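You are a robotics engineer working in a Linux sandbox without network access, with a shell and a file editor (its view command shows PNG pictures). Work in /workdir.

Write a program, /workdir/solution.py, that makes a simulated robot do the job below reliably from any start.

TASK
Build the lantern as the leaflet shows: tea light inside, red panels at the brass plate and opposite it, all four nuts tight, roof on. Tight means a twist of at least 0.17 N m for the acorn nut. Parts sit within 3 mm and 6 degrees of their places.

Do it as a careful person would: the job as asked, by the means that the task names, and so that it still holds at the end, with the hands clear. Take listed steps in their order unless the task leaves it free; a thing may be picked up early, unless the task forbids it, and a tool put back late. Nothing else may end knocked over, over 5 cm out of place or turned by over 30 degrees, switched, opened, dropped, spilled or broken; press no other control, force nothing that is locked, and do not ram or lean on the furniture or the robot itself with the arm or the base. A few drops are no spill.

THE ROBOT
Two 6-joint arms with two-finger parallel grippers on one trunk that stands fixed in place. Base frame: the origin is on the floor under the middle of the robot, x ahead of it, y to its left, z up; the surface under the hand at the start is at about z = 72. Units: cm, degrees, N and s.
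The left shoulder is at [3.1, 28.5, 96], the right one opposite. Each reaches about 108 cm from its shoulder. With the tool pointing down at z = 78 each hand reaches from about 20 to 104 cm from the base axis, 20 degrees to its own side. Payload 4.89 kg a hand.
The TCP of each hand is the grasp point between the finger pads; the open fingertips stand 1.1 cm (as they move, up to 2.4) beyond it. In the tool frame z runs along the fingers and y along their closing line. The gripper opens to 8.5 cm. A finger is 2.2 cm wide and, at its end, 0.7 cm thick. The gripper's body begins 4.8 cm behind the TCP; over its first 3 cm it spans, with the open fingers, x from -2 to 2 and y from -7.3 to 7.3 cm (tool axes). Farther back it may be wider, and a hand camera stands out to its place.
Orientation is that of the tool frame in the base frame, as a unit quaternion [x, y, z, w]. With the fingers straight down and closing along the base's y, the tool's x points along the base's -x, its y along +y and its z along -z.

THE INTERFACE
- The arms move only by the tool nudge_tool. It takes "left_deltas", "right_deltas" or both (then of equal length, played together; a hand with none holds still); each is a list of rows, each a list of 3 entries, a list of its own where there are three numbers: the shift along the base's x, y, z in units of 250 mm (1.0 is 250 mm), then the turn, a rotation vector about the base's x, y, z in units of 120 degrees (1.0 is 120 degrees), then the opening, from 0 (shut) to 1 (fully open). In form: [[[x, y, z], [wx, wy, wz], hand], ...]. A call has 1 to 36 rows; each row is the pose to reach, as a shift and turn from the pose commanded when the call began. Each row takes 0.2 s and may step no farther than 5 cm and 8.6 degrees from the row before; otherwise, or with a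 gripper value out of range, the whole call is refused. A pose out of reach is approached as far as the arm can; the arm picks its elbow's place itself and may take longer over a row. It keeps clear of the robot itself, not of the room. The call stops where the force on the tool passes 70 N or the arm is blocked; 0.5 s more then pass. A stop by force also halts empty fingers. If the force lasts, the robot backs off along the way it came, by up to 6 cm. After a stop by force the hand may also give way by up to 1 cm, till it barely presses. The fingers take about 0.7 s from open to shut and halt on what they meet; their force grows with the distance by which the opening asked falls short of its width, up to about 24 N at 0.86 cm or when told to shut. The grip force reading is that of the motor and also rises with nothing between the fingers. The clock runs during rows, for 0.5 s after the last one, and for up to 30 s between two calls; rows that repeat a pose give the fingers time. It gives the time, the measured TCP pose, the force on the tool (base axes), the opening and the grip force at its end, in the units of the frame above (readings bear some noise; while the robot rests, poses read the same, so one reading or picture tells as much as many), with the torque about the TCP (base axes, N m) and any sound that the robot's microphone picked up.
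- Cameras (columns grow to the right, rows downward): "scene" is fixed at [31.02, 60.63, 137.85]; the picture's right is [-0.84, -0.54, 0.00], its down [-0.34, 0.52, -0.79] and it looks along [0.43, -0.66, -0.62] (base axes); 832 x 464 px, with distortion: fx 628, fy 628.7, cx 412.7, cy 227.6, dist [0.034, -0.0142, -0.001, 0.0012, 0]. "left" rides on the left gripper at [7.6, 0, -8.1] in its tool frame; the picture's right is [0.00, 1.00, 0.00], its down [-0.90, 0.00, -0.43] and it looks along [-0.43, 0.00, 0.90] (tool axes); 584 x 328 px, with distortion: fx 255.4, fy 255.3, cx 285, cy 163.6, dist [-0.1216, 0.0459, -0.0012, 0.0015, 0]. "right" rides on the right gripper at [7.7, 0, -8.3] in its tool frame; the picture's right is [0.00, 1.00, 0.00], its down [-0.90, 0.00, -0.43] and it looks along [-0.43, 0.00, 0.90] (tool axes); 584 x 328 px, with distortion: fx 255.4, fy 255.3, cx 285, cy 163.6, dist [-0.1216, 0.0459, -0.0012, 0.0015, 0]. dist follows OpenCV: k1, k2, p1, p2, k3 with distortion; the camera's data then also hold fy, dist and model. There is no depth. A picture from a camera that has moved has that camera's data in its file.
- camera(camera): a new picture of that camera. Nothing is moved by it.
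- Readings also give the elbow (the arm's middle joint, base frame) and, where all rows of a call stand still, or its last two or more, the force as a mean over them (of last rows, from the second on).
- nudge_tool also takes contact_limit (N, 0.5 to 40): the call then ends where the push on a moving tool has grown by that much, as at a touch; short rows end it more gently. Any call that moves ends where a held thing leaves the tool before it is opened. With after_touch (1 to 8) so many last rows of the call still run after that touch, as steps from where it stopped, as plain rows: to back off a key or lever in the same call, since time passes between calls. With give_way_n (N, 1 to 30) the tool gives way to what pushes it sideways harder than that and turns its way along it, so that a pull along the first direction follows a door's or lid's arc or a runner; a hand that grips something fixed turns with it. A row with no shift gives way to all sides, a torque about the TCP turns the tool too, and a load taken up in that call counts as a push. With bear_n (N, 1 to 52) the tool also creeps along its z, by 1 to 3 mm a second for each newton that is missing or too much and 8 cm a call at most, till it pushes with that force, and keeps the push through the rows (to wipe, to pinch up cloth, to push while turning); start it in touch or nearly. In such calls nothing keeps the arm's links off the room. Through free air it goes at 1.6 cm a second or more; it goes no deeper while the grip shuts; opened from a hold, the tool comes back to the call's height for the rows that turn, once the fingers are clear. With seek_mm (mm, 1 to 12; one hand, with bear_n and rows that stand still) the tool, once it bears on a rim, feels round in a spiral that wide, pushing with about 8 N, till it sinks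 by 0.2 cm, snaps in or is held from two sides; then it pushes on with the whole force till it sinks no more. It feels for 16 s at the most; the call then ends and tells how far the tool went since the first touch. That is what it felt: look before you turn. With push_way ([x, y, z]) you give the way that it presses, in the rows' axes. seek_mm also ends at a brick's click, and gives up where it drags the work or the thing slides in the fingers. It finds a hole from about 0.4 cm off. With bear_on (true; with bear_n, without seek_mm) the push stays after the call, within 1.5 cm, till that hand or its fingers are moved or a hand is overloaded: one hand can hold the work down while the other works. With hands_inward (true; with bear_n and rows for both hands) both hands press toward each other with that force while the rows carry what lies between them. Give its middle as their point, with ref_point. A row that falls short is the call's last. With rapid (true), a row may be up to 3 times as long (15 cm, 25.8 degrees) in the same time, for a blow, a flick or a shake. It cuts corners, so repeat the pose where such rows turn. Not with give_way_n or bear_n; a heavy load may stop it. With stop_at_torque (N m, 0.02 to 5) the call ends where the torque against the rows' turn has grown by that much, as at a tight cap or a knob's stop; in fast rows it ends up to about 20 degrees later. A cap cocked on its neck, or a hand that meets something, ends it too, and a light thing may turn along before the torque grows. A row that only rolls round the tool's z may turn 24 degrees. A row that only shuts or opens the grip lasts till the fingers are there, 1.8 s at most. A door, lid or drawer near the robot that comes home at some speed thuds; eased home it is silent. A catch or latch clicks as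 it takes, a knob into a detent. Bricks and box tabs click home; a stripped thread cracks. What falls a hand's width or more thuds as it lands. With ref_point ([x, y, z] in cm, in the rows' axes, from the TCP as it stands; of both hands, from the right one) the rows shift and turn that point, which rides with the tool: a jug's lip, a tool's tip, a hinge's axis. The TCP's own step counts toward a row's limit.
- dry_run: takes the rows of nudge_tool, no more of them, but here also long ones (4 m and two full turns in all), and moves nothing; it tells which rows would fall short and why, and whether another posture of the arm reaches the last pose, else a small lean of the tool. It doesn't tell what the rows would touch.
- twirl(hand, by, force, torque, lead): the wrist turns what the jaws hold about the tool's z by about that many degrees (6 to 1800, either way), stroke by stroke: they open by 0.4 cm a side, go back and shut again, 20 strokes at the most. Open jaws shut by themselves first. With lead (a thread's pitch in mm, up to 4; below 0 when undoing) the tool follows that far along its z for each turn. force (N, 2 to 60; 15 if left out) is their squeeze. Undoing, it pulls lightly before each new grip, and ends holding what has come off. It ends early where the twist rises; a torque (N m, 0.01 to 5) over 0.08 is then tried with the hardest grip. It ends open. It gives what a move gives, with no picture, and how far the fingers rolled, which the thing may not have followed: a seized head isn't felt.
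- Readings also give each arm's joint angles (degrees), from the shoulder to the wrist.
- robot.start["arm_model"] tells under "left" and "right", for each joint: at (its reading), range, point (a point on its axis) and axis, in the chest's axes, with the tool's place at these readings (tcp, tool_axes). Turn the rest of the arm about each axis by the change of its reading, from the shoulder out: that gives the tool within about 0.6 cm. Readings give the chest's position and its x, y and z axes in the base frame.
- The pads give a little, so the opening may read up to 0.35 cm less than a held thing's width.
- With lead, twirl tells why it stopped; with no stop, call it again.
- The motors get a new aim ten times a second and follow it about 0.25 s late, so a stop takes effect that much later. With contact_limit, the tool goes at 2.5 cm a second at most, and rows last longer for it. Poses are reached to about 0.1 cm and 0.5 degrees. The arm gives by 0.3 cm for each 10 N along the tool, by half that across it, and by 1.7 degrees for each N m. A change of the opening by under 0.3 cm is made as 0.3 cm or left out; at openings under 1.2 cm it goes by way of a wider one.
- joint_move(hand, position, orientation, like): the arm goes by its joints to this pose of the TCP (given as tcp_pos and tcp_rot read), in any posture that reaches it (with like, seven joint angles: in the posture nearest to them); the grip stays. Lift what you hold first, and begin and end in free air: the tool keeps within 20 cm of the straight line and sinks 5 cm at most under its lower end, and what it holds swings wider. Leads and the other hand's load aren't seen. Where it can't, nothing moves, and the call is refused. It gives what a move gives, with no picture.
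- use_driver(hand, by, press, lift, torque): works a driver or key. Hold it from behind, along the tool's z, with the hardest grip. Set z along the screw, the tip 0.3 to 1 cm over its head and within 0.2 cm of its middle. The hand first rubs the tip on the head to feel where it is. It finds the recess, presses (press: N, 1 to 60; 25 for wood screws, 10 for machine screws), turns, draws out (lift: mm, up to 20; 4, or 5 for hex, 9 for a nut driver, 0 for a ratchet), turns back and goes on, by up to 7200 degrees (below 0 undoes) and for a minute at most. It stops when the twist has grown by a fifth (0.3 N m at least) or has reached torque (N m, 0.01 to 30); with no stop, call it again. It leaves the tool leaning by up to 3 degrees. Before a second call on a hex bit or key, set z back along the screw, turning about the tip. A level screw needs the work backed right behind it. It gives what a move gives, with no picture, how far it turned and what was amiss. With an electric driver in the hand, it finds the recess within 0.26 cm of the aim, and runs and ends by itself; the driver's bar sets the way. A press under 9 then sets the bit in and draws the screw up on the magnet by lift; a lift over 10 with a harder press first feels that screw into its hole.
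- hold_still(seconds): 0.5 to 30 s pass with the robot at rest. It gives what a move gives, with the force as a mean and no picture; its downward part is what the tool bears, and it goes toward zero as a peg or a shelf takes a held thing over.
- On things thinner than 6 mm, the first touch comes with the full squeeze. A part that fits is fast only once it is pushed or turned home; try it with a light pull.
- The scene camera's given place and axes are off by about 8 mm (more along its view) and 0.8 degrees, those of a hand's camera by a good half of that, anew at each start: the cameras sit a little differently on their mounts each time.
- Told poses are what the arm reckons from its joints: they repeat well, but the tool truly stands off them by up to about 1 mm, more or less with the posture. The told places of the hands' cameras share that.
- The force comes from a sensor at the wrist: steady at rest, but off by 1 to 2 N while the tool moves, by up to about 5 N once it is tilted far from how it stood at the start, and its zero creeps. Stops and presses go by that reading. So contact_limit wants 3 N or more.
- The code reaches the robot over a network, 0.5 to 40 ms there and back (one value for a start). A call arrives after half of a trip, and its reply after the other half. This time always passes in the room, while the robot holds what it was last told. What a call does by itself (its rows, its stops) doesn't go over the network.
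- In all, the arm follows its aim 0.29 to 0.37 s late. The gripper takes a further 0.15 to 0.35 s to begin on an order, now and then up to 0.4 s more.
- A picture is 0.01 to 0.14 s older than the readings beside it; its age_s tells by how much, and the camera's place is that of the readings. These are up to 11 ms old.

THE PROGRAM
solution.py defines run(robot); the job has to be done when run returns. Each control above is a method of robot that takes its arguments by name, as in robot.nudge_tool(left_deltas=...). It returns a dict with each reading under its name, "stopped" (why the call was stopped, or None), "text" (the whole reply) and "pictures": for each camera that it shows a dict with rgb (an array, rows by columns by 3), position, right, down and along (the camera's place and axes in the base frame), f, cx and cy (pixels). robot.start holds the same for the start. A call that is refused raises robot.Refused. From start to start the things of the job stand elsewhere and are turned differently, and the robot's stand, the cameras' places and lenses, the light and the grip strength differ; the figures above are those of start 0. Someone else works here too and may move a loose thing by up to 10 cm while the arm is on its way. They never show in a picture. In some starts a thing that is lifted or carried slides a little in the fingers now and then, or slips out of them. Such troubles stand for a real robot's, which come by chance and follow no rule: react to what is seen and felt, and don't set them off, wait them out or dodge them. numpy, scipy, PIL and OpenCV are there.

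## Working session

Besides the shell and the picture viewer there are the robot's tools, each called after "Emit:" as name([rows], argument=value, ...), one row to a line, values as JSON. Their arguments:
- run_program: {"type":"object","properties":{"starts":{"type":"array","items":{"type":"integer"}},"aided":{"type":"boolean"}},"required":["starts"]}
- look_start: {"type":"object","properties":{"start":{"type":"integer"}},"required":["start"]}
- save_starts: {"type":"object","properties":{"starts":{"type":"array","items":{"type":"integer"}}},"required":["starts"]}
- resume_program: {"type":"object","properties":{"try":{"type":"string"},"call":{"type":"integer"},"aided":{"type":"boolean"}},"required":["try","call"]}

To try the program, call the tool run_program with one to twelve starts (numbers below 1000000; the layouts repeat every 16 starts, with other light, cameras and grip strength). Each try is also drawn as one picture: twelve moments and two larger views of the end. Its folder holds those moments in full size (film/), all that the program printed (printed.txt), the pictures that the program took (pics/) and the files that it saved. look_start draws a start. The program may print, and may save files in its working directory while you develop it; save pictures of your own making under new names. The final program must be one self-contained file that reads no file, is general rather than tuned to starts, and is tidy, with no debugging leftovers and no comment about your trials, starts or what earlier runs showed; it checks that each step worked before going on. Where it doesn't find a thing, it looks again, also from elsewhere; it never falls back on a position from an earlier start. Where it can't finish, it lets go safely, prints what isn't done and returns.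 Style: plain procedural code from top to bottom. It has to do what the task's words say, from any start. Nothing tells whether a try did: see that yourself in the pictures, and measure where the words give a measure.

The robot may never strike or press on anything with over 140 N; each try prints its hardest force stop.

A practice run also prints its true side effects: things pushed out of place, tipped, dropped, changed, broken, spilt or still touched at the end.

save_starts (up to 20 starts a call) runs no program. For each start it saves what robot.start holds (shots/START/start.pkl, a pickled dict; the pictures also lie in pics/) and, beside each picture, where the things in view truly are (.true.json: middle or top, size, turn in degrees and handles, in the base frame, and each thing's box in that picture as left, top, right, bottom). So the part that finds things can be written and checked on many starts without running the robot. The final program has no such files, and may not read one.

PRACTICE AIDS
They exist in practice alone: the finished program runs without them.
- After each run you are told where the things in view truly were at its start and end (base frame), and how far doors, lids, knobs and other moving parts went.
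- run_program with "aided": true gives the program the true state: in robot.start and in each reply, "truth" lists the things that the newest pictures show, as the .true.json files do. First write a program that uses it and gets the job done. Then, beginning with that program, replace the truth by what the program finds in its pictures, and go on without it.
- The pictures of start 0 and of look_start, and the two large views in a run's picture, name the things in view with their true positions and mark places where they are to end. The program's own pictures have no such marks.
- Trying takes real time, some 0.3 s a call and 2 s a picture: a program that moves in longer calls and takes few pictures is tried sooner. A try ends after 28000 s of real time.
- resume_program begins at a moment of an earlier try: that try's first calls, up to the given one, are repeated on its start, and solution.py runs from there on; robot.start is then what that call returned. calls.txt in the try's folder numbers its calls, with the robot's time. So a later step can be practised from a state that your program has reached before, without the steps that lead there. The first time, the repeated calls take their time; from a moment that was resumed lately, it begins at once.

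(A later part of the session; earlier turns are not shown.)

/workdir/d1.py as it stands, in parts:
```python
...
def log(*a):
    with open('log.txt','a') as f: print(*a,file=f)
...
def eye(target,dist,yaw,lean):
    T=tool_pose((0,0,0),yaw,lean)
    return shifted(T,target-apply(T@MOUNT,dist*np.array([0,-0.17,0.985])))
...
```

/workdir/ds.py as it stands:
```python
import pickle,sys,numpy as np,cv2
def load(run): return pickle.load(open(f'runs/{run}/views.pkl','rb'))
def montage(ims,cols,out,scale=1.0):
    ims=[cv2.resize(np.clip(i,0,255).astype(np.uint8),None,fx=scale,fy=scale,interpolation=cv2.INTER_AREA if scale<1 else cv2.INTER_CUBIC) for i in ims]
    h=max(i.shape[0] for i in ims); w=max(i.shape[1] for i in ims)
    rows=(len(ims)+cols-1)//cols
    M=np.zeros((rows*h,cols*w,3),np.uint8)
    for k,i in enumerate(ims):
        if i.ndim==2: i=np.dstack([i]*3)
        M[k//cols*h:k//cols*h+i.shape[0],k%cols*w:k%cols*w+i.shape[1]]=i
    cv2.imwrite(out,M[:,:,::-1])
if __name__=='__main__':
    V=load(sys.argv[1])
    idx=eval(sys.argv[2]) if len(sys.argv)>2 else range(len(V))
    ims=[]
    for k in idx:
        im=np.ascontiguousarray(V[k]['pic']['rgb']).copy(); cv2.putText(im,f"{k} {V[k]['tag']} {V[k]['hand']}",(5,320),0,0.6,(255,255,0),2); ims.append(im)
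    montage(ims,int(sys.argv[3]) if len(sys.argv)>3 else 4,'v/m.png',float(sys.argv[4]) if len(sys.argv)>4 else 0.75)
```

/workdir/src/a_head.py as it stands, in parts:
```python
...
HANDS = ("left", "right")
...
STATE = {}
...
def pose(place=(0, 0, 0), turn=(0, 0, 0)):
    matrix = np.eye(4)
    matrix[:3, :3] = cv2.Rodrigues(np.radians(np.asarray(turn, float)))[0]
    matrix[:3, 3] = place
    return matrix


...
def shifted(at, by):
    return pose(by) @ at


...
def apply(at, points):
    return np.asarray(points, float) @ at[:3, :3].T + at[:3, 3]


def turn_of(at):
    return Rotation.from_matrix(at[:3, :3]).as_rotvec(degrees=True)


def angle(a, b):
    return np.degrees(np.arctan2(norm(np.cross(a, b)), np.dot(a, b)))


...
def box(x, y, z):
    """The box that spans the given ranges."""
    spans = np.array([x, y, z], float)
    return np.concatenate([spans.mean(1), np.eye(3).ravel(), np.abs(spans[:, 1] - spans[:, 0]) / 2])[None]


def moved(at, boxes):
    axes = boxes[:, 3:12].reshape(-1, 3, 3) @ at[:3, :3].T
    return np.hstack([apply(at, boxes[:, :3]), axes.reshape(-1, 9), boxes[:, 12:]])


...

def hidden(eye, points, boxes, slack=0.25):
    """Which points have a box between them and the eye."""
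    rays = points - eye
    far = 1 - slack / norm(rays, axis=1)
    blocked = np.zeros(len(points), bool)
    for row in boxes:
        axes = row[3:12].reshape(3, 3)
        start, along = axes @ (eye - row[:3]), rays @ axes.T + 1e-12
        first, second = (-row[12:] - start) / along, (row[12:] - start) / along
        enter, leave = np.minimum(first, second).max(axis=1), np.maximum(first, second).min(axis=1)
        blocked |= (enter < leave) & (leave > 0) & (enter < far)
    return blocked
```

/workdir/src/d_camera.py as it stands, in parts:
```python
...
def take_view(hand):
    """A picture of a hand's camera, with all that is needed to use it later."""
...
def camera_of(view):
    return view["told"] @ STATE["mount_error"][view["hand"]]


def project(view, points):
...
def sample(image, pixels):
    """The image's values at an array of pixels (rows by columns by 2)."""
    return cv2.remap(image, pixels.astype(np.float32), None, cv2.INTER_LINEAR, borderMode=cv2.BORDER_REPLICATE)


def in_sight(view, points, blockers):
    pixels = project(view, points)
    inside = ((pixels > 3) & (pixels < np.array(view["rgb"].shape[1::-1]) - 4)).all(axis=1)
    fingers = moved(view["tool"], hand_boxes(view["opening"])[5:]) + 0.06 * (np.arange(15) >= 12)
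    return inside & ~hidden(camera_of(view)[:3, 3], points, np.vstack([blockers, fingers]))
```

View /workdir/v/m.png

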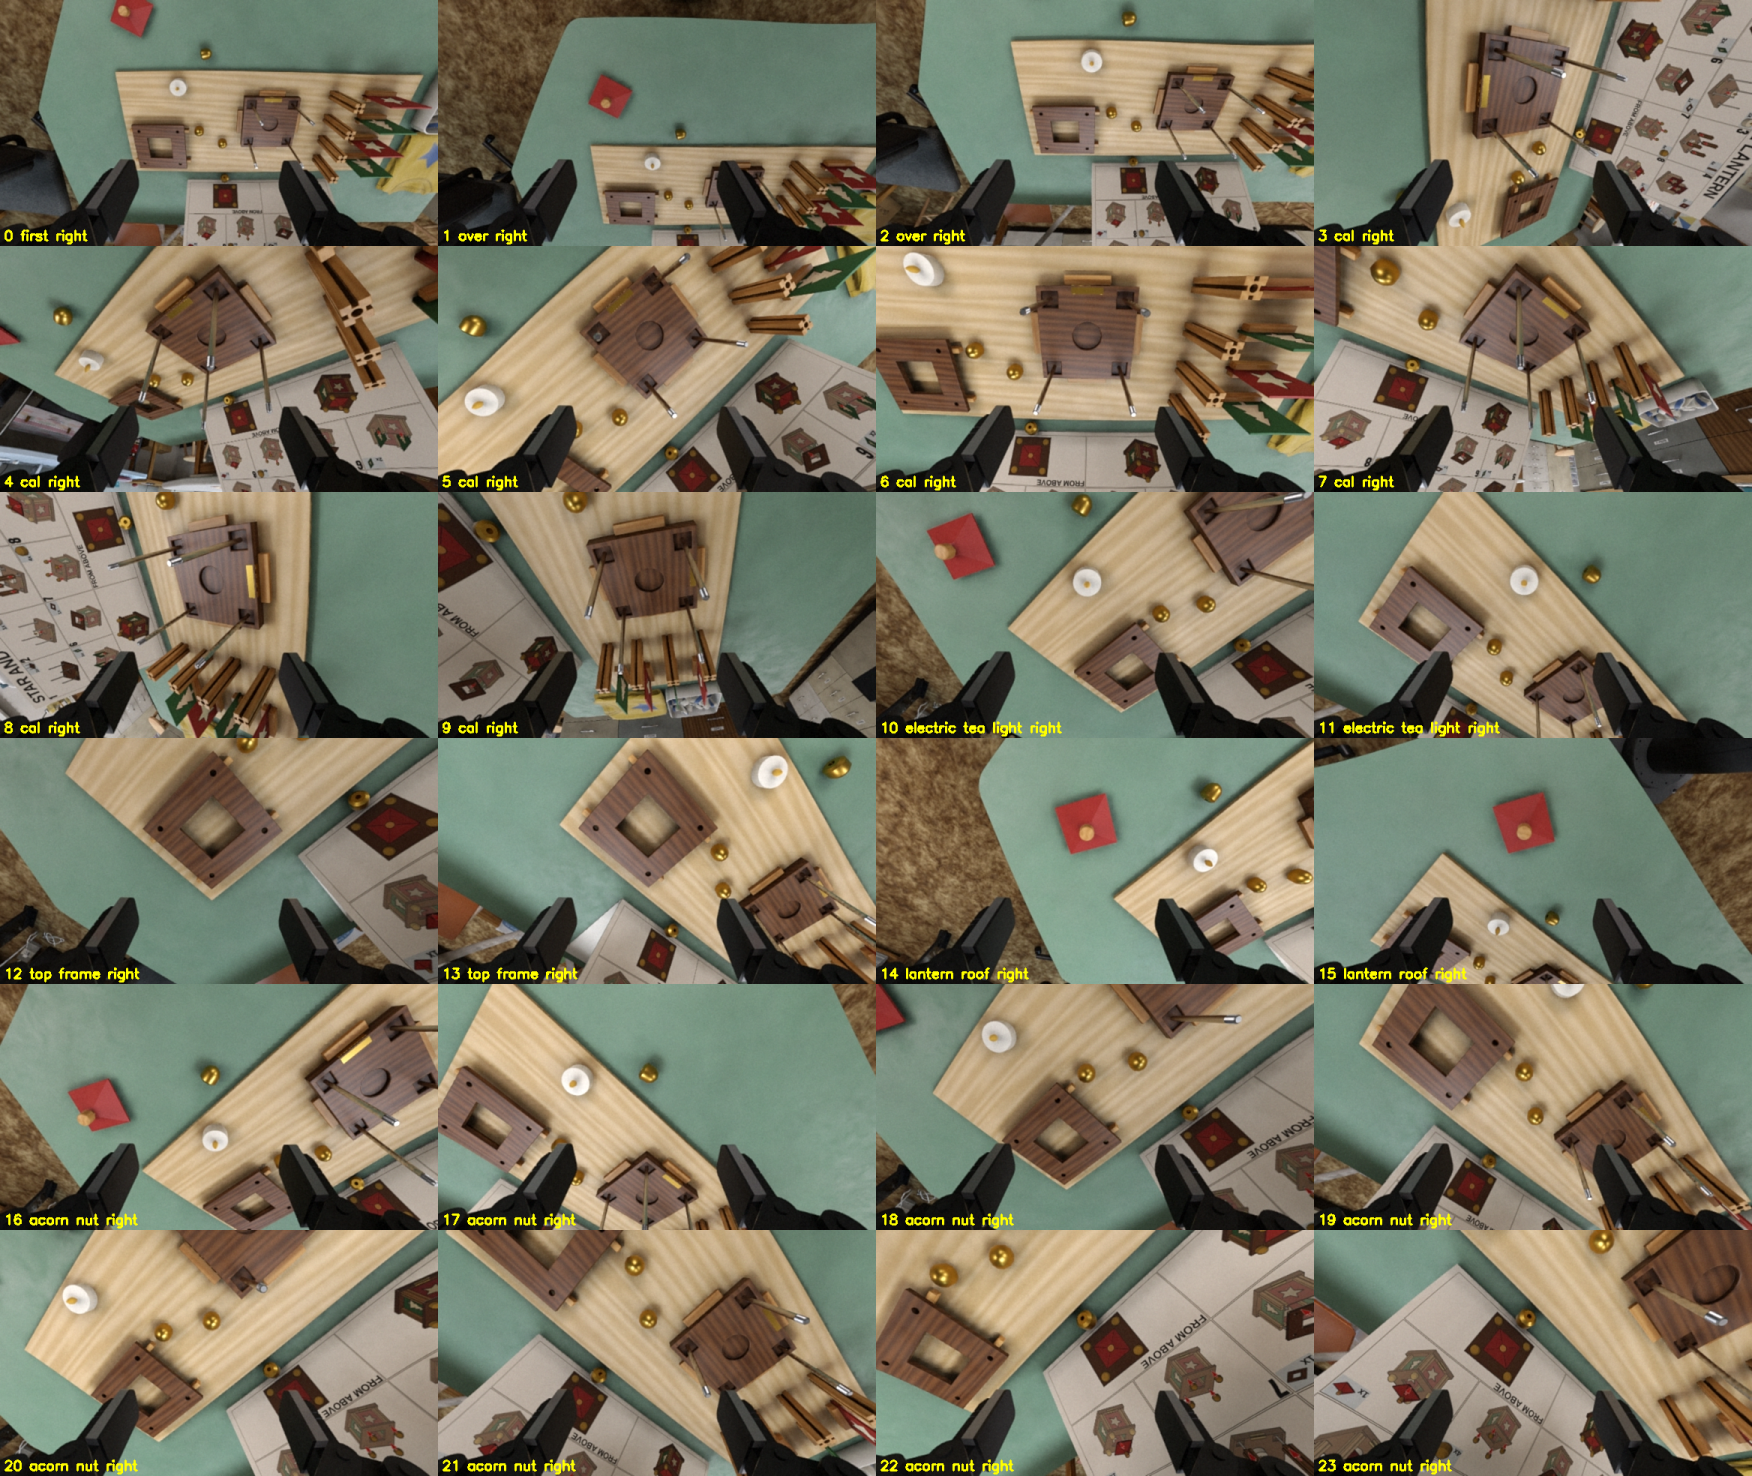

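```bash
cd /workdir && cat > t3.py <<'EOF'
from ds import *
ims=[]
for s in (0,4,8,12,13,7):
    V=load(f'016_start{s}')
    ims+= [V[0]['pic']['rgb'], [v for v in V if v['hand']=='left'][0]['pic']['rgb'], V[6]['pic']['rgb']]
montage(ims,3,'v/m.png',1.0)
EOF
python3 t3.py
```

```text
(no output)
```

View /workdir/v/m.png

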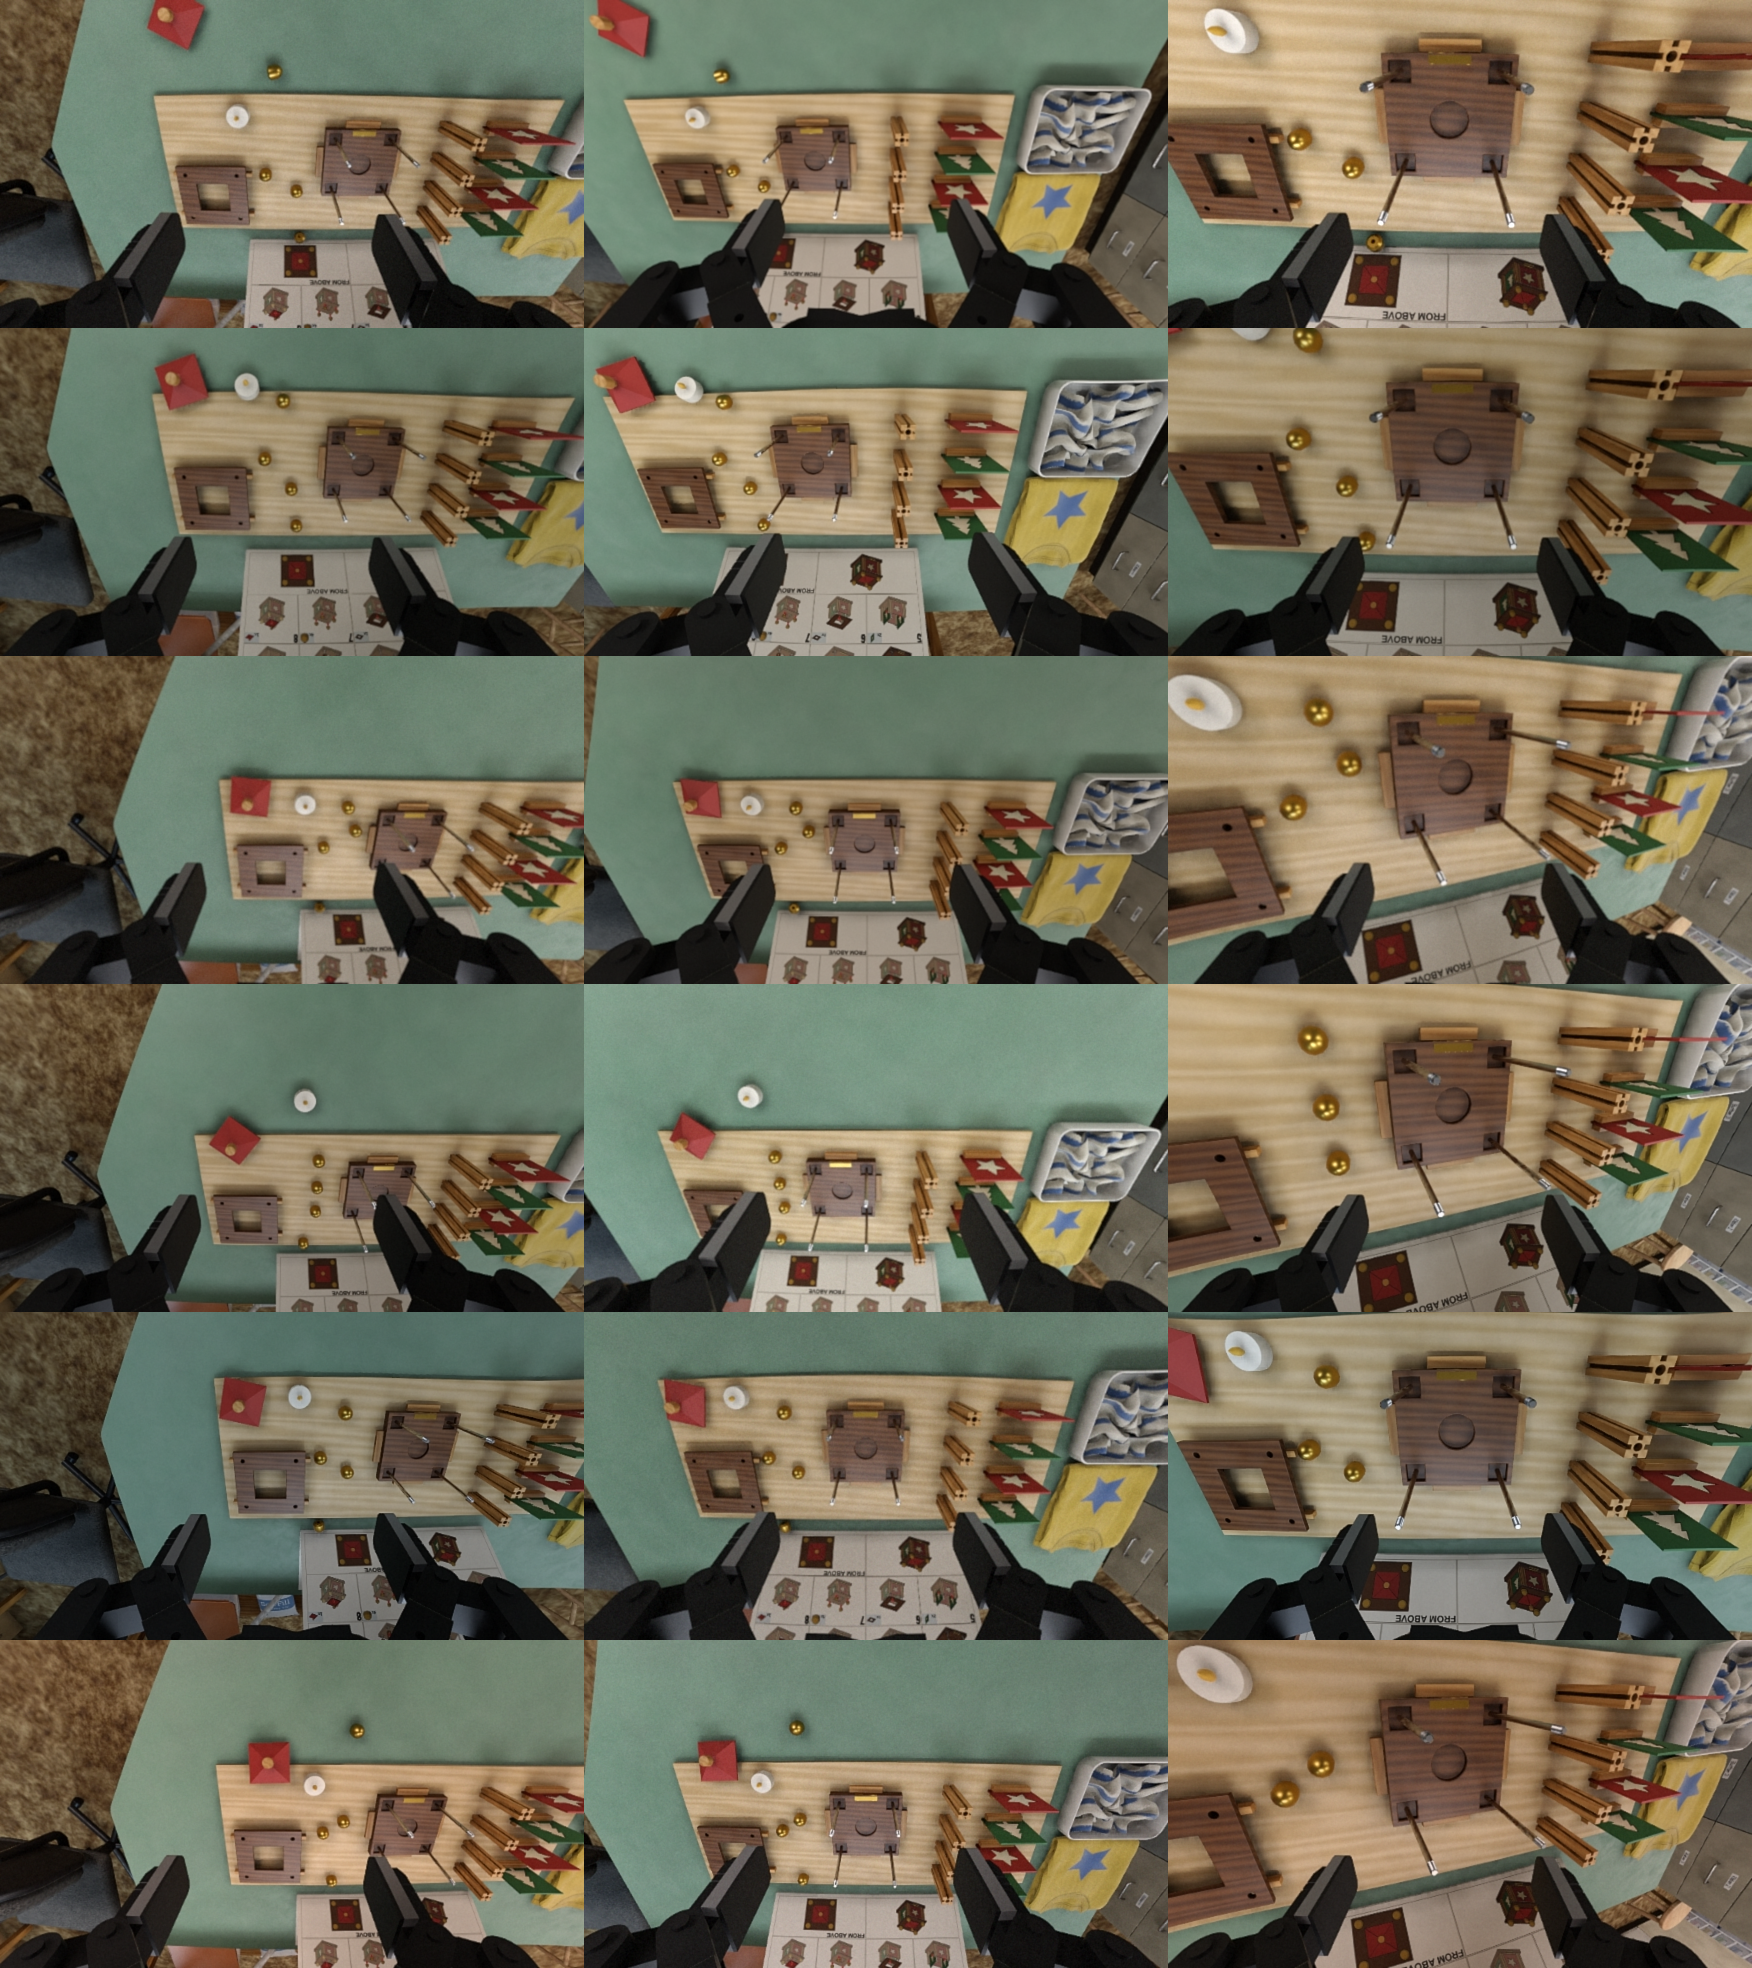

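```bash
cd /workdir && cat > dev.py <<'EOF'
import os,sys,pickle,time
for f in sorted(os.listdir('/workdir/src')):
    if f.endswith('.py') and f[0]<'y': exec(compile(open('/workdir/src/'+f).read(),f,'exec'))
from ds import load,montage
class Fake:
    def __init__(s,pic,hand): s.p={hand:pic}
    def camera(s,camera): return {'pictures':s.p}
def view_of(v):
    STATE['robot']=Fake(v['pic'],v['hand']); STATE['reply']=v['reply']
    w=take_view(v['hand']); w['tag']=v['tag']; w['truth']=v['truth']; w['raw']=v['pic']['rgb']; return w
STATE['mount_error']={h:np.eye(4) for h in HANDS}
np.set_printoptions(precision=2,suppress=True,linewidth=170)
EOF
cat > t3.py <<'EOF'
exec(open('dev.py').read())
for s in (0,4,8,12,13,7):
    V=load(f'016_start{s}')
    for h in HANDS:
        v=[v for v in V if v['hand']==h][0]; w=view_of(v)
        M=inv(w['tool'])@w['told']
        print(s,h,M[:3,3],M[:3,2],w['focal'],w['middle'],w['dist'],w['rgb'].shape)
print(V[0]['truth'][0]); print([t for t in V[3]['truth'] if 'base' in t['name']])
EOF
python3 t3.py
```

```text
0 left [ 7.57  0.04 -8.12] [-0.43 -0.    0.9 ] [255.4 255.3] [285.  163.6] [-0.12  0.05 -0.    0.    0.  ] (328, 584, 3)
0 right [ 7.71  0.01 -8.36] [-0.43  0.    0.9 ] [255.4 255.3] [285.  163.6] [-0.12  0.05 -0.    0.    0.  ] (328, 584, 3)
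4 left [ 7.69  0.05 -8.33] [-0.43  0.    0.9 ] [255.4 255.3] [285.  163.6] [-0.12  0.05 -0.    0.    0.  ] (328, 584, 3)
4 right [ 7.73  0.03 -8.35] [-0.43  0.    0.9 ] [255.4 255.3] [285.  163.6] [-0.12  0.05 -0.    0.    0.  ] (328, 584, 3)
8 left [ 7.7   0.05 -8.31] [-0.43  0.    0.9 ] [255.4 255.3] [285.  163.6] [-0.12  0.05 -0.    0.    0.  ] (328, 584, 3)
8 right [ 7.74 -0.02 -8.36] [-0.43  0.    0.9 ] [255.4 255.3] [285.  163.6] [-0.12  0.05 -0.    0.    0.  ] (328, 584, 3)
12 left [ 7.62  0.03 -8.32] [-0.43 -0.    0.9 ] [255.4 255.3] [285.  163.6] [-0.12  0.05 -0.    0.    0.  ] (328, 584, 3)
12 right [ 7.67  0.05 -8.37] [-0.43 -0.    0.9 ] [255.4 255.3] [285.  163.6] [-0.12  0.05 -0.    0.    0.  ] (328, 584, 3)
13 left [ 7.64 -0.01 -8.29] [-0.43  0.    0.9 ] [255.4 255.3] [285.  163.6] [-0.12  0.05 -0.    0.    0.  ] (328, 584, 3)
13 right [ 7.66  0.08 -8.34] [-0.43 -0.    0.9 ] [255.4 255.3] [285.  163.6] [-0.12  0.05 -0.    0.    0.  ] (328, 584, 3)
7 left [ 7.63 -0.04 -8.32] [-0.43 -0.    0.9 ] [255.4 255.3] [285.  163.6] [-0.12  0.05 -0.    0.    0.  ] (328, 584, 3)
7 right [ 7.66  0.07 -8.39] [-0.43 -0.    0.9 ] [255.4 255.3] [285.  163.6] [-0.12  0.05 -0.    0.    0.  ] (328, 584, 3)
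{'name': 'electric tea light', 'centre': [72.3, -6.7, 74.7], 'size': [3.7, 3.7, 3.7], 'yaw': -73.0, 'tilt': 0, 'foot_top_z': [72.9, 76.6]}
[{'name': 'lantern base', 'centre': [81.0, 11.8, 79.0], 'size': [13.0, 13.0, 12.3], 'yaw': -90.0, 'tilt': 0, 'foot_top_z': [72.9, 85.2]}]
```

```bash
cd /workdir && cat > t3.py <<'EOF'
exec(open('dev.py').read())
def base_of(V):
    F=np.array([t for v in V for t in v['truth'] if 'frame' in t['name']][0]['centre']); B=F-[7,-27,0]; B[2]=72.9; return B
for s in (0,4,8,12,13,7):
    V=load(f'016_start{s}'); B=base_of(V)
    for h in HANDS:
        out=[]
        for v in V:
            if v['hand']!=h: continue
            w=view_of(v)
            r=[]
            for P in (np.array([[x,y,0] for x in np.arange(-10.5,14,1) for y in (-10,10)]),np.array([[x,y,-.9] for x in np.arange(-25,-15,2) for y in range(-20,20,4)]),np.array([[x,y,1.8] for x in (-3,3) for y in (-2,0,2)])):
                P=P+B; ok=in_sight(w,P,np.zeros((0,15)))
                r.append(np.median(sample(w['rgb'],project(w,P[ok])[None])[0],axis=0) if ok.sum()>3 else np.full(3,np.nan))
            out.append(np.concatenate([[c[1],np.log(c[0]/c[1]),np.log(c[1]/c[2])] for c in r]+[[w['rgb'].mean()]]))
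        out=np.array(out)
        print(s,h,'med',np.nanmedian(out,0),'\n      sd ',np.nanstd(out,0))
EOF
python3 t3.py
```

```text
0 left med [160.38   0.15   0.27 130.    -0.19   0.16  82.21   0.32   0.22  99.26] 
      sd  [ 9.92  0.01  0.03  7.81  0.01  0.01 12.49  0.06  0.08  7.19]
0 right med [164.09   0.13   0.24 135.44  -0.21   0.13  89.43   0.28   0.16 112.99] 
      sd  [ 9.46  0.01  0.02  8.57  0.01  0.01 13.24  0.07  0.08  9.75]
4 left med [162.25   0.13   0.26 128.29  -0.21   0.15  86.27   0.3    0.23 103.  ] 
      sd  [ 6.98  0.01  0.02  6.88  0.01  0.01 10.26  0.04  0.07  5.1 ]
4 right med [134.27   0.12   0.26 111.77  -0.23   0.15  68.08   0.28   0.18  89.06] 
      sd  [6.38 0.01 0.02 8.76 0.01 0.01 9.2  0.06 0.08 4.75]
8 left med [150.25   0.16   0.27 129.3   -0.18   0.16  78.88   0.35   0.27 102.49] 
      sd  [11.8   0.03  0.04  9.01  0.01  0.01 11.76  0.06  0.09  7.65]
8 right med [157.09   0.14   0.25 130.11  -0.2    0.15  88.89   0.27   0.16 104.48] 
      sd  [ 7.7   0.01  0.02  5.54  0.01  0.01 11.76  0.05  0.07  5.31]
12 left med [163.76   0.12   0.27 138.87  -0.22   0.14  85.73   0.28   0.2  109.95] 
      sd  [ 8.54  0.01  0.03  6.26  0.01  0.01 14.58  0.06  0.1   6.51]
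12 right med [154.42   0.13   0.25 125.27  -0.21   0.15  81.22   0.24   0.16 104.68] 
      sd  [ 8.91  0.01  0.01  5.26  0.01  0.01 11.34  0.05  0.07  6.48]
13 left med [156.09   0.13   0.24 121.73  -0.21   0.14  83.2    0.3    0.21 102.51] 
      sd  [6.35 0.01 0.02 7.4  0.01 0.01 9.29 0.05 0.07 5.76]
13 right med [144.94   0.07   0.18 119.69  -0.27   0.09  75.6    0.21   0.15  89.57] 
      sd  [ 6.65  0.01  0.01  6.81  0.01  0.01 11.41  0.05  0.07  7.18]
7 left med [162.32   0.16   0.24 133.02  -0.19   0.12  85.07   0.31   0.2  104.74] 
      sd  [10.16  0.01  0.03  9.91  0.01  0.01 10.04  0.05  0.07  6.02]
7 right med [149.27   0.19   0.26 120.52  -0.14   0.16  83.2    0.34   0.2  102.07] 
      sd  [ 8.69  0.01  0.01  7.36  0.01  0.01 15.26  0.07  0.08  6.13]
```

```bash
cd /workdir && python3 - <<'EOF'
s=open('src/a_head.py').read()
i=s.index('def hidden(')
s=s[:i]+'''def hidden(eye, points, boxes, slack=0.25):
    """Which points have a box between them and the eye."""
    rays, axes = points - eye, boxes[:, 3:12].reshape(-1, 3, 3)
    start, along = axes @ (eye - boxes[:, :3])[:, :, None], axes @ rays.T + 1e-12
    middle, half = -start / along, boxes[:, 12:, None] / np.abs(along)
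    enter, leave = (middle - half).max(axis=1), (middle + half).min(axis=1)
    return ((enter < leave) & (leave > 0) & (enter < 1 - slack / norm(rays, axis=1))).any(axis=0)


'''
open('src/a_head.py','w').write(s)
EOF
cat > src/c_parts.py <<'EOF'
# --------------------------------------------------------------------------------------------- the parts

CORNERS = np.array([(1, 1), (-1, 1), (-1, -1), (1, -1)], float)
RODS = 4.8 * CORNERS
NO_BOXES = np.zeros((0, 15))


def flat(outline, z):
    return np.column_stack([outline, np.full(len(outline), z)])


def circle(radius, count=24):
    turns = np.arange(count) * 2 * np.pi / count
    return radius * np.column_stack([np.cos(turns), np.sin(turns)])


def prism(outline, low, high):
    return np.vstack([flat(outline, low), flat(outline, high)])


def lathe(*profile):
    return np.vstack([flat(circle(radius), z) for radius, z in profile])


def column(half, low, high, at=(0, 0)):
    return box((at[0] - half, at[0] + half), (at[1] - half, at[1] + half), (low, high))


PARTS = {
    "base": {"hulls": [(prism(6.5 * CORNERS, 0, 1.8), "walnut")], "loops": [], "boxes": column(6.5, 0, 1.8), "middle": 0.9},
    "frame": {"hulls": [(prism(6.5 * CORNERS, 0, 0.8), "walnut")], "loops": [], "boxes": column(6.5, 0, 0.8), "middle": 0.4},
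}


EOF
cat > src/e_fit.py <<'EOF'
# ------------------------------------------------------------------------------- fitting parts to pictures

def edge_points(view, kind, at, blockers):
    """Points on a part's visible edges: for each colour their places on the part and their ways outward."""
    part, eye = PARTS[kind], apply(inv(at), camera_of(view)[:3, 3])
    lines = []
    for corners, colour in part["hulls"]:
        order = cv2.convexHull(project(view, apply(at, corners)).astype(np.float32), returnPoints=False)
        lines.append((corners[order[:, 0]], colour, 1))
    for corners, facing, colour, side in part["loops"]:
        if angle(facing, eye - corners.mean(axis=0)) < 72:
            lines.append((corners, colour, side))
    found = []
    for corners, colour, side in lines:
        corners = np.vstack([corners, corners[:1]])
        pixels = project(view, apply(at, corners))
        lengths = np.concatenate([[0], np.cumsum(norm(np.diff(pixels, axis=0), axis=1))])
        count = int(np.clip(lengths[-1] / 3, 8, 140))
        marks = (np.arange(count) + 0.5) * lengths[-1] / count
        points, ahead = (np.column_stack([np.interp(m, lengths, c) for c in corners.T]) for m in (marks, marks + 0.3))
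        way = project(view, apply(at, ahead)) - project(view, apply(at, points))
        side = side * np.sign(cv2.contourArea(pixels.astype(np.float32), oriented=True))
        outward = side * way[:, ::-1] * (1, -1) / (norm(way, axis=1, keepdims=True) + 1e-9)
        found.append((points, outward, np.full(count, colour)))
    points, outward, colours = (np.concatenate(column) for column in zip(*found))
    seen = in_sight(view, apply(at, points), np.vstack([blockers, moved(at, part["boxes"])]))
    return points[seen], outward[seen], colours[seen]


def find_edges(view, pixels, outward, colours, reach):
    """How far outward from each pixel its colour ends, and how clearly."""
    steps = np.arange(-reach - 3, reach + 4)
    grid = pixels[:, None] + steps[:, None] * outward[:, None]
    rgb, share = sample(view["rgb"], grid), np.zeros(grid.shape[:2])
    for colour in set(colours):
        share[colours == colour] = sample(colour_map(view, colour), grid[colours == colour])
    slope = norm(rgb[:, 2:] - rgb[:, :-2], axis=2)[:, 1:-1]
    clear = np.clip(share[:, :-4] - share[:, 4:], 0, 1) * np.minimum(slope / 12, 1)
    best = 1 + (slope ** 0.5 * clear / (1 + (steps[2:-2] / reach) ** 2))[:, 1:-1].argmax(axis=1)
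    before, peak, after = (slope[np.arange(len(best)), best + k] for k in (-1, 0, 1))
    between_steps = np.clip((after - before) / np.maximum(2 * (2 * peak - before - after), 1e-3), -1, 1)
    return steps[2:-2][best] + between_steps, clear[np.arange(len(best)), best]


def fit(kind, guess, views, blockers=NO_BOXES, play=(2, 2, 2, 30, 30, 30), reaches=(9, 6, 4, 3, 2), mount=False):
    """Fits a part's edges to pictures. play is how far it may shift and turn, in its own axes.

    With mount, the camera's place on the hand is fitted too. Returns the pose and the share of the edges seen.
    """
    middle, hand = pose(PARTS[kind]["middle"] * Z), views[0]["hand"]
    spread = np.maximum([*play, 0.4] + [1, 1, 1, 1.5, 1.5, 1.5] * mount, 1e-3)
    values, share = np.zeros(len(spread)), 0.0

    def settle(values):
        if mount:
            STATE["mount_error"][hand] = pose(values[7:10], values[10:])
        return guess @ middle @ pose(values[:3], values[3:6]) @ inv(middle)

    def misses(values):
        at = settle(values)
        return np.concatenate([((project(view, apply(at, points)) - edges) * outward).sum(axis=1) + values[6]
                               for view, points, outward, edges, _ in matches])

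    for reach in reaches:
        at, matches = settle(values), []
        for view in views:
            points, outward, colours = edge_points(view, kind, at, blockers)
            if len(points):
                pixels = project(view, apply(at, points))
                offsets, clear = find_edges(view, pixels, outward, colours, reach)
                matches.append((view, points, outward, pixels + offsets[:, None] * outward, clear))
        if not matches:
            return guess, 0.0
        clear, miss = np.concatenate([match[4] for match in matches]), misses(values)
        slopes = np.column_stack([(misses(values + step) - miss) / 1e-3 for step in 1e-3 * np.eye(len(values))])
        for scale in reach * np.array([0.7, 0.4, 0.25]):
            weights = 0.5 * clear / (1 + (miss / scale) ** 2) ** 2
            step = -np.linalg.solve(slopes.T * weights @ slopes + np.diag(spread ** -2.0),
                                    slopes.T @ (weights * miss) + values / spread ** 2)
            values, miss = values + step, miss + slopes @ step
        share = np.sum(np.minimum(2 * clear, 1) / (1 + (miss / 1.2) ** 4)) / (len(miss) + 8)
    return settle(values), share


EOF
cat >> dev.py <<'EOF'
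def base_of(V):
    F=np.array([t for v in V for t in v['truth'] if 'frame' in t['name']][0]['centre']); B=F-[7,-27,0]; B[2]=72.9; return pose(B)
def overlay(view,items,zoom=3,half=None,blockers=NO_BOXES,edges=False,centre=None):
    kind,at=items[0]
    c=project(view,apply(at,[PARTS[kind]['middle']*Z]) if centre is None else np.array([centre]))[0]
    if half is None: half=int(np.abs(project(view,apply(at,np.vstack([h for h,_ in PARTS[kind]['hulls']])))-c).max()+12)
    M=np.array([[zoom,0,(half-c[0])*zoom],[0,zoom,(half-c[1])*zoom]])
    im=cv2.warpAffine(np.ascontiguousarray(view['raw']),M,(int(2*half*zoom),)*2,flags=cv2.INTER_CUBIC)
    for kind,at in items:
        P,O,C=edge_points(view,kind,at,blockers)
        if not len(P): continue
        px=project(view,apply(at,P))
        for p in px@M[:,:2].T+M[:,2]: cv2.circle(im,tuple(np.round(p*8).astype(int)),8,(0,255,255),-1,cv2.LINE_AA,3)
        if edges:
            o,cl=find_edges(view,px,O,C,3)
            for p,w in zip((px+o[:,None]*O)@M[:,:2].T+M[:,2],cl):
                if w>.15: cv2.circle(im,tuple(np.round(p*8).astype(int)),8,(255,0,255),-1,cv2.LINE_AA,3)
    return im
EOF
cat > t3.py <<'EOF'
exec(open('dev.py').read())
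def colour_map(view,colour):
    if colour not in view['maps']:
        view['maps'][colour]=np.clip((135-view['rgb'][...,1])/50,0,1).astype(np.float32)
    return view['maps'][colour]
CAL={}
for s in (0,4,8,12,13,7):
    V=load(f'016_start{s}'); B=base_of(V)
    for h in HANDS:
        STATE['mount_error'][h]=np.eye(4)
        W=[view_of(v) for v in V if v['hand']==h and v['tag'] in('cal',)]
        t=time.time()
        at,q=fit('base',shifted(B,(.5,.5,0)),W,play=(2,2,1,.1,.1,5),reaches=(16,12,9,6,4,3,2,2),mount=True)
        M=STATE['mount_error'][h]
        print(s,h,round(q,2),at[:3,3]-B[:3,3],turn_of(at),M[:3,3],turn_of(M),round(time.time()-t,2))
        CAL[s,h]=M
        if (s,h)==(0,'right'): montage([overlay(w,[('base',at)],2,110,edges=True) for w in W],4,'v/m.png')
pickle.dump(CAL,open('cal.pkl','wb'))
EOF
python3 t3.py
```

```text
0 left 0.55 [ 0.01 -0.07 -0.14] [-0.01 -0.01  0.36] [ 0.01  0.28 -1.  ] [-0.    0.02 -0.17] 0.08
0 right 0.56 [ 0.03 -0.1  -0.02] [-0.01 -0.01 -0.13] [ 0.13 -0.08  0.72] [ 0.11  0.35 -0.15] 0.08
4 left 0.51 [-0.01  0.03 -0.22] [-0.01 -0.01  0.09] [-0.07  0.29  0.84] [ 0.2  -0.61  0.15] 0.08
4 right 0.39 [-0.11  0.11 -0.12] [-0.01 -0.01 -0.58] [-0.02  0.07  0.38] [0.34 0.22 0.59] 0.07
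8 left 0.52 [-0.    0.02 -0.15] [-0.01 -0.    0.01] [0.58 0.09 0.18] [ 0.48 -0.1  -0.07] 0.07
8 right 0.53 [ 0.09 -0.07 -0.12] [-0.01 -0.    0.4 ] [-0.27  0.03 -0.6 ] [ 0.14  0.05 -0.33] 0.08
12 left 0.57 [-0.   -0.05 -0.06] [-0.    0.   -0.05] [0.17 0.01 0.72] [-0.62 -0.05 -0.02] 0.08
12 right 0.55 [ 0.07 -0.07 -0.07] [-0.01 -0.   -0.11] [-0.09 -0.06 -0.28] [ 0.2  -0.05  0.13] 0.08
13 left 0.54 [ 0.05 -0.04 -0.12] [-0.01 -0.01 -0.47] [ 0.14  0.36 -0.11] [0.31 0.23 0.27] 0.08
13 right 0.52 [ 0.07 -0.02 -0.01] [ 0.    0.   -0.06] [-0.1   0.23 -0.76] [ 0.11 -0.53  0.16] 0.08
7 left 0.57 [ 0.11 -0.1   0.03] [ 0.   -0.01 -0.6 ] [0.33 0.15 0.42] [-0.06 -0.09  0.06] 0.07
7 right 0.51 [ 0.09 -0.   -0.05] [-0.   -0.   -0.18] [ 0.5  -0.32 -0.02] [-0.08 -0.29  0.17] 0.07
```

View /workdir/v/m.png

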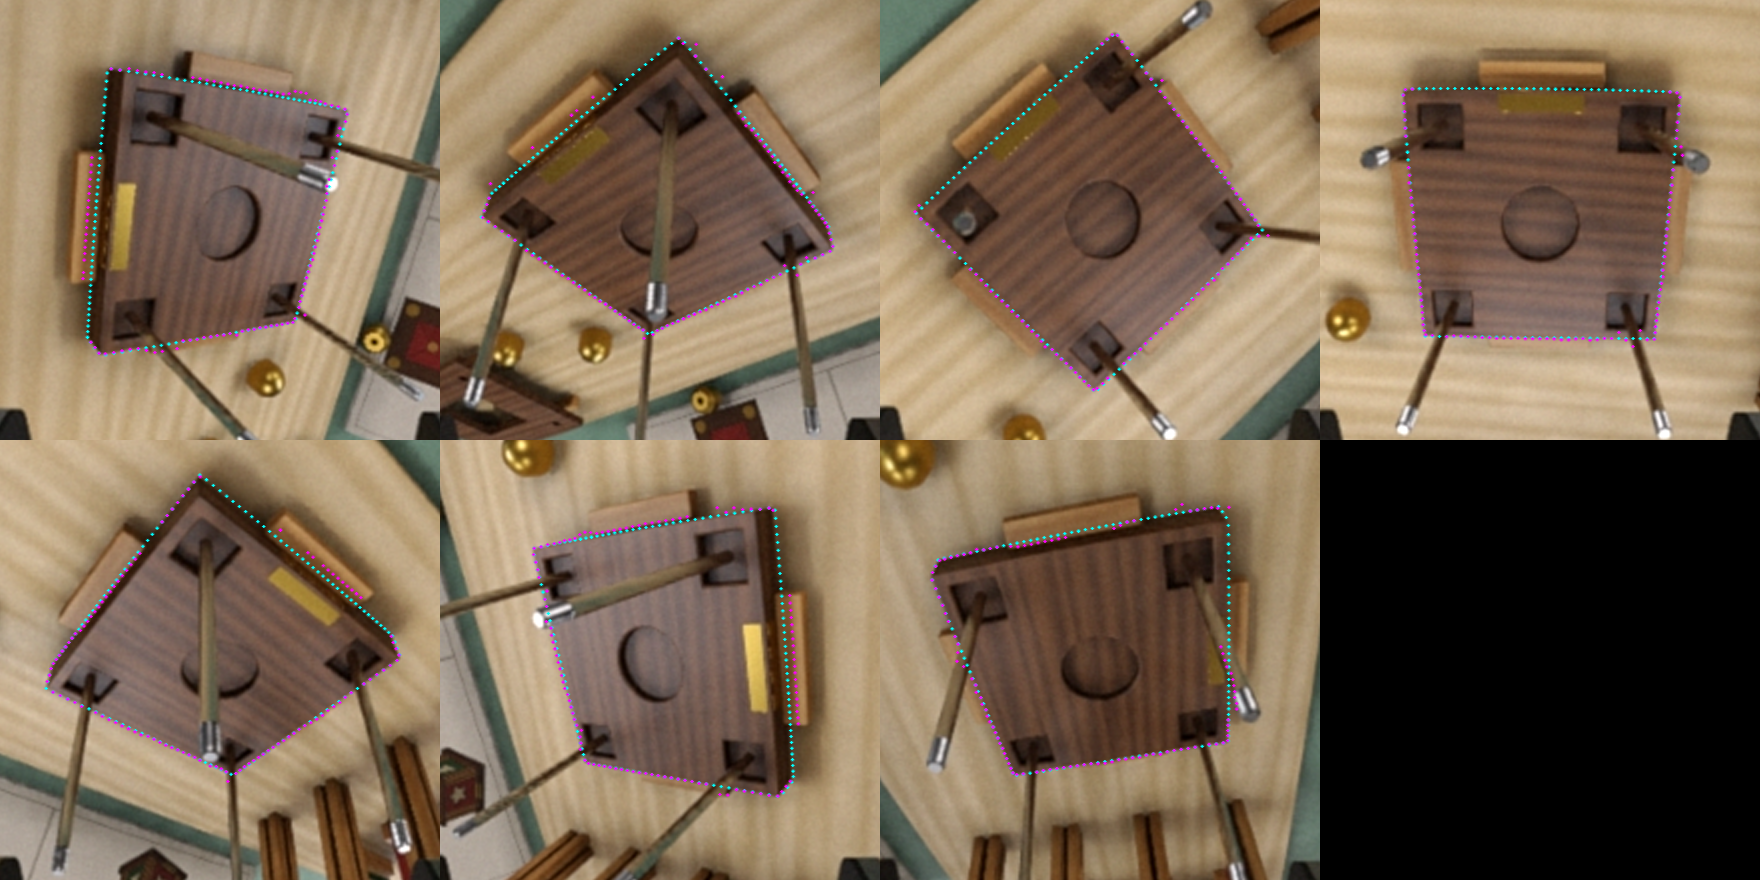

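```bash
cd /workdir && cat >> dev.py <<'EOF'
def plane_view(view,at,xr,yr,ppc=20,grid=1,raw=True):
    """picture of plane z=0 of pose at; columns = x, rows = -y"""
    xs=np.arange(xr[0]*ppc,xr[1]*ppc+1)/ppc; ys=np.arange(yr[1]*ppc,yr[0]*ppc-1,-1)/ppc
    G=np.stack([*np.meshgrid(xs,ys),np.zeros((len(ys),len(xs)))],-1)
    px=project(view,apply(at,G.reshape(-1,3))).reshape(*G.shape[:2],2).astype(np.float32)
    im=cv2.remap(np.ascontiguousarray(view['raw']),px,None,cv2.INTER_CUBIC)
    if grid:
        o=im.copy()
        for x in np.arange(np.ceil(xr[0]/grid)*grid,xr[1]+.01,grid):
            c=int(round((x-xr[0])*ppc)); cv2.line(o,(c,0),(c,len(ys)),(0,255,255),1); cv2.putText(im,f'{x:g}',(c-4,10),0,.33,(255,255,255),1)
        for y in np.arange(np.ceil(yr[0]/grid)*grid,yr[1]+.01,grid):
            r=int(round((yr[1]-y)*ppc)); cv2.line(o,(0,r),(len(xs),r),(0,255,255),1); cv2.putText(im,f'{y:g}',(0,r+3),0,.33,(255,255,255),1)
        im=cv2.addWeighted(im,.75,o,.25,0)
    return im
def views_of(s,run='016'):
    V=load(f'{run}_start{s}'); C=pickle.load(open('cal.pkl','rb'))
    for h in HANDS: STATE['mount_error'][h]=C[s,h]
    return [view_of(v) for v in V],base_of(V)
EOF
cat > t4.py <<'EOF'
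exec(open('dev.py').read())
W,B=views_of(0)
print([(k,w['tag'][:6],w['hand'][0]) for k,w in enumerate(W)][22:])
montage([w['raw'] for w in W[24:]],5,'v/m.png',.6)
EOF
python3 t4.py
```

```text
[(22, 'acorn ', 'r'), (23, 'acorn ', 'r'), (24, 'first', 'l'), (25, 'over', 'l'), (26, 'over', 'l'), (27, 'cal', 'l'), (28, 'cal', 'l'), (29, 'cal', 'l'), (30, 'cal', 'l'), (31, 'cal', 'l'), (32, 'cal', 'l'), (33, 'cal', 'l'), (34, 'groove', 'l'), (35, 'groove', 'l'), (36, 'groove', 'l'), (37, 'groove', 'l'), (38, 'tree p', 'l'), (39, 'tree p', 'l'), (40, 'star p', 'l'), (41, 'star p', 'l')]
```

View /workdir/v/m.png

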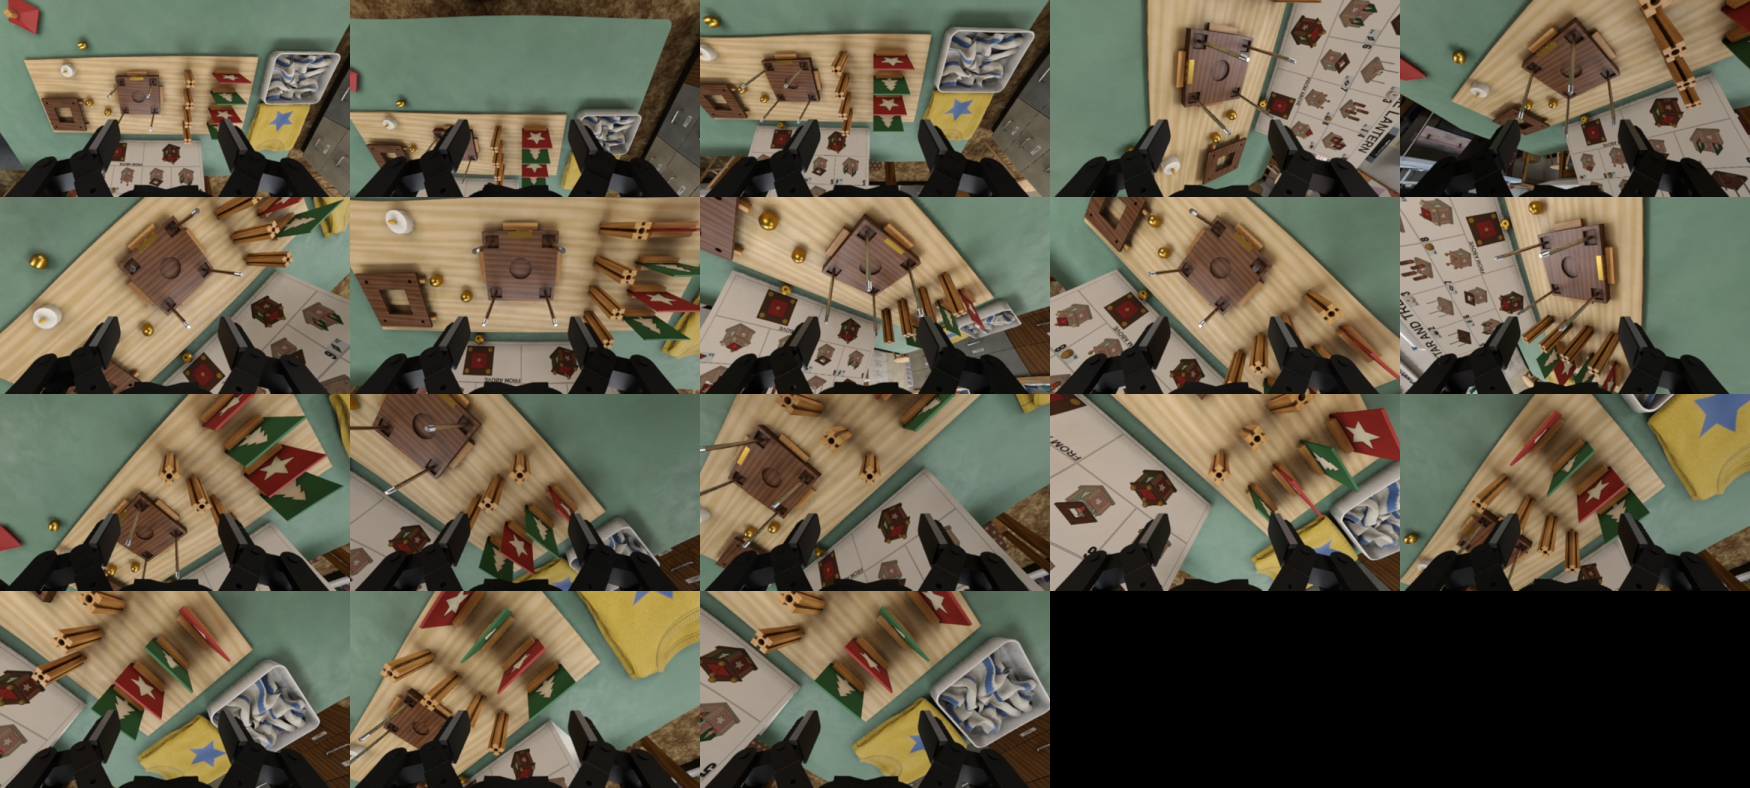

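```bash
cd /workdir && cat > t4.py <<'EOF'
exec(open('dev.py').read())
W,B=views_of(0)
UP=pose(turn=90*X)   # plane x-z
YZ=np.eye(4); YZ[:3,:3]=np.array([Y,Z,X]).T
ims=[plane_view(W[30],shifted(B,1.0*Z),(-9.5,9.5),(-9.5,9.5),30),
     plane_view(W[6],shifted(B,1.8*Z),(-9.5,9.5),(-9.5,9.5),30),
     plane_view(W[12],shifted(B,(7,-27,2.0)),(-9.5,9.5),(-9.5,9.5),30),
     plane_view(W[38],shifted(B,(4.85,26.5,0))@YZ,(-6,6),(-2,10),47),
     plane_view(W[34],shifted(B,(-1.15,26.5,0))@YZ,(-6,6),(-2,10),47),
     plane_view(W[39],shifted(B,(2,26.5,1.2)),(-11,8),(-9.5,9.5),30),
]
montage(ims,3,'v/m.png')
EOF
python3 t4.py
```

```text
(no output)
```

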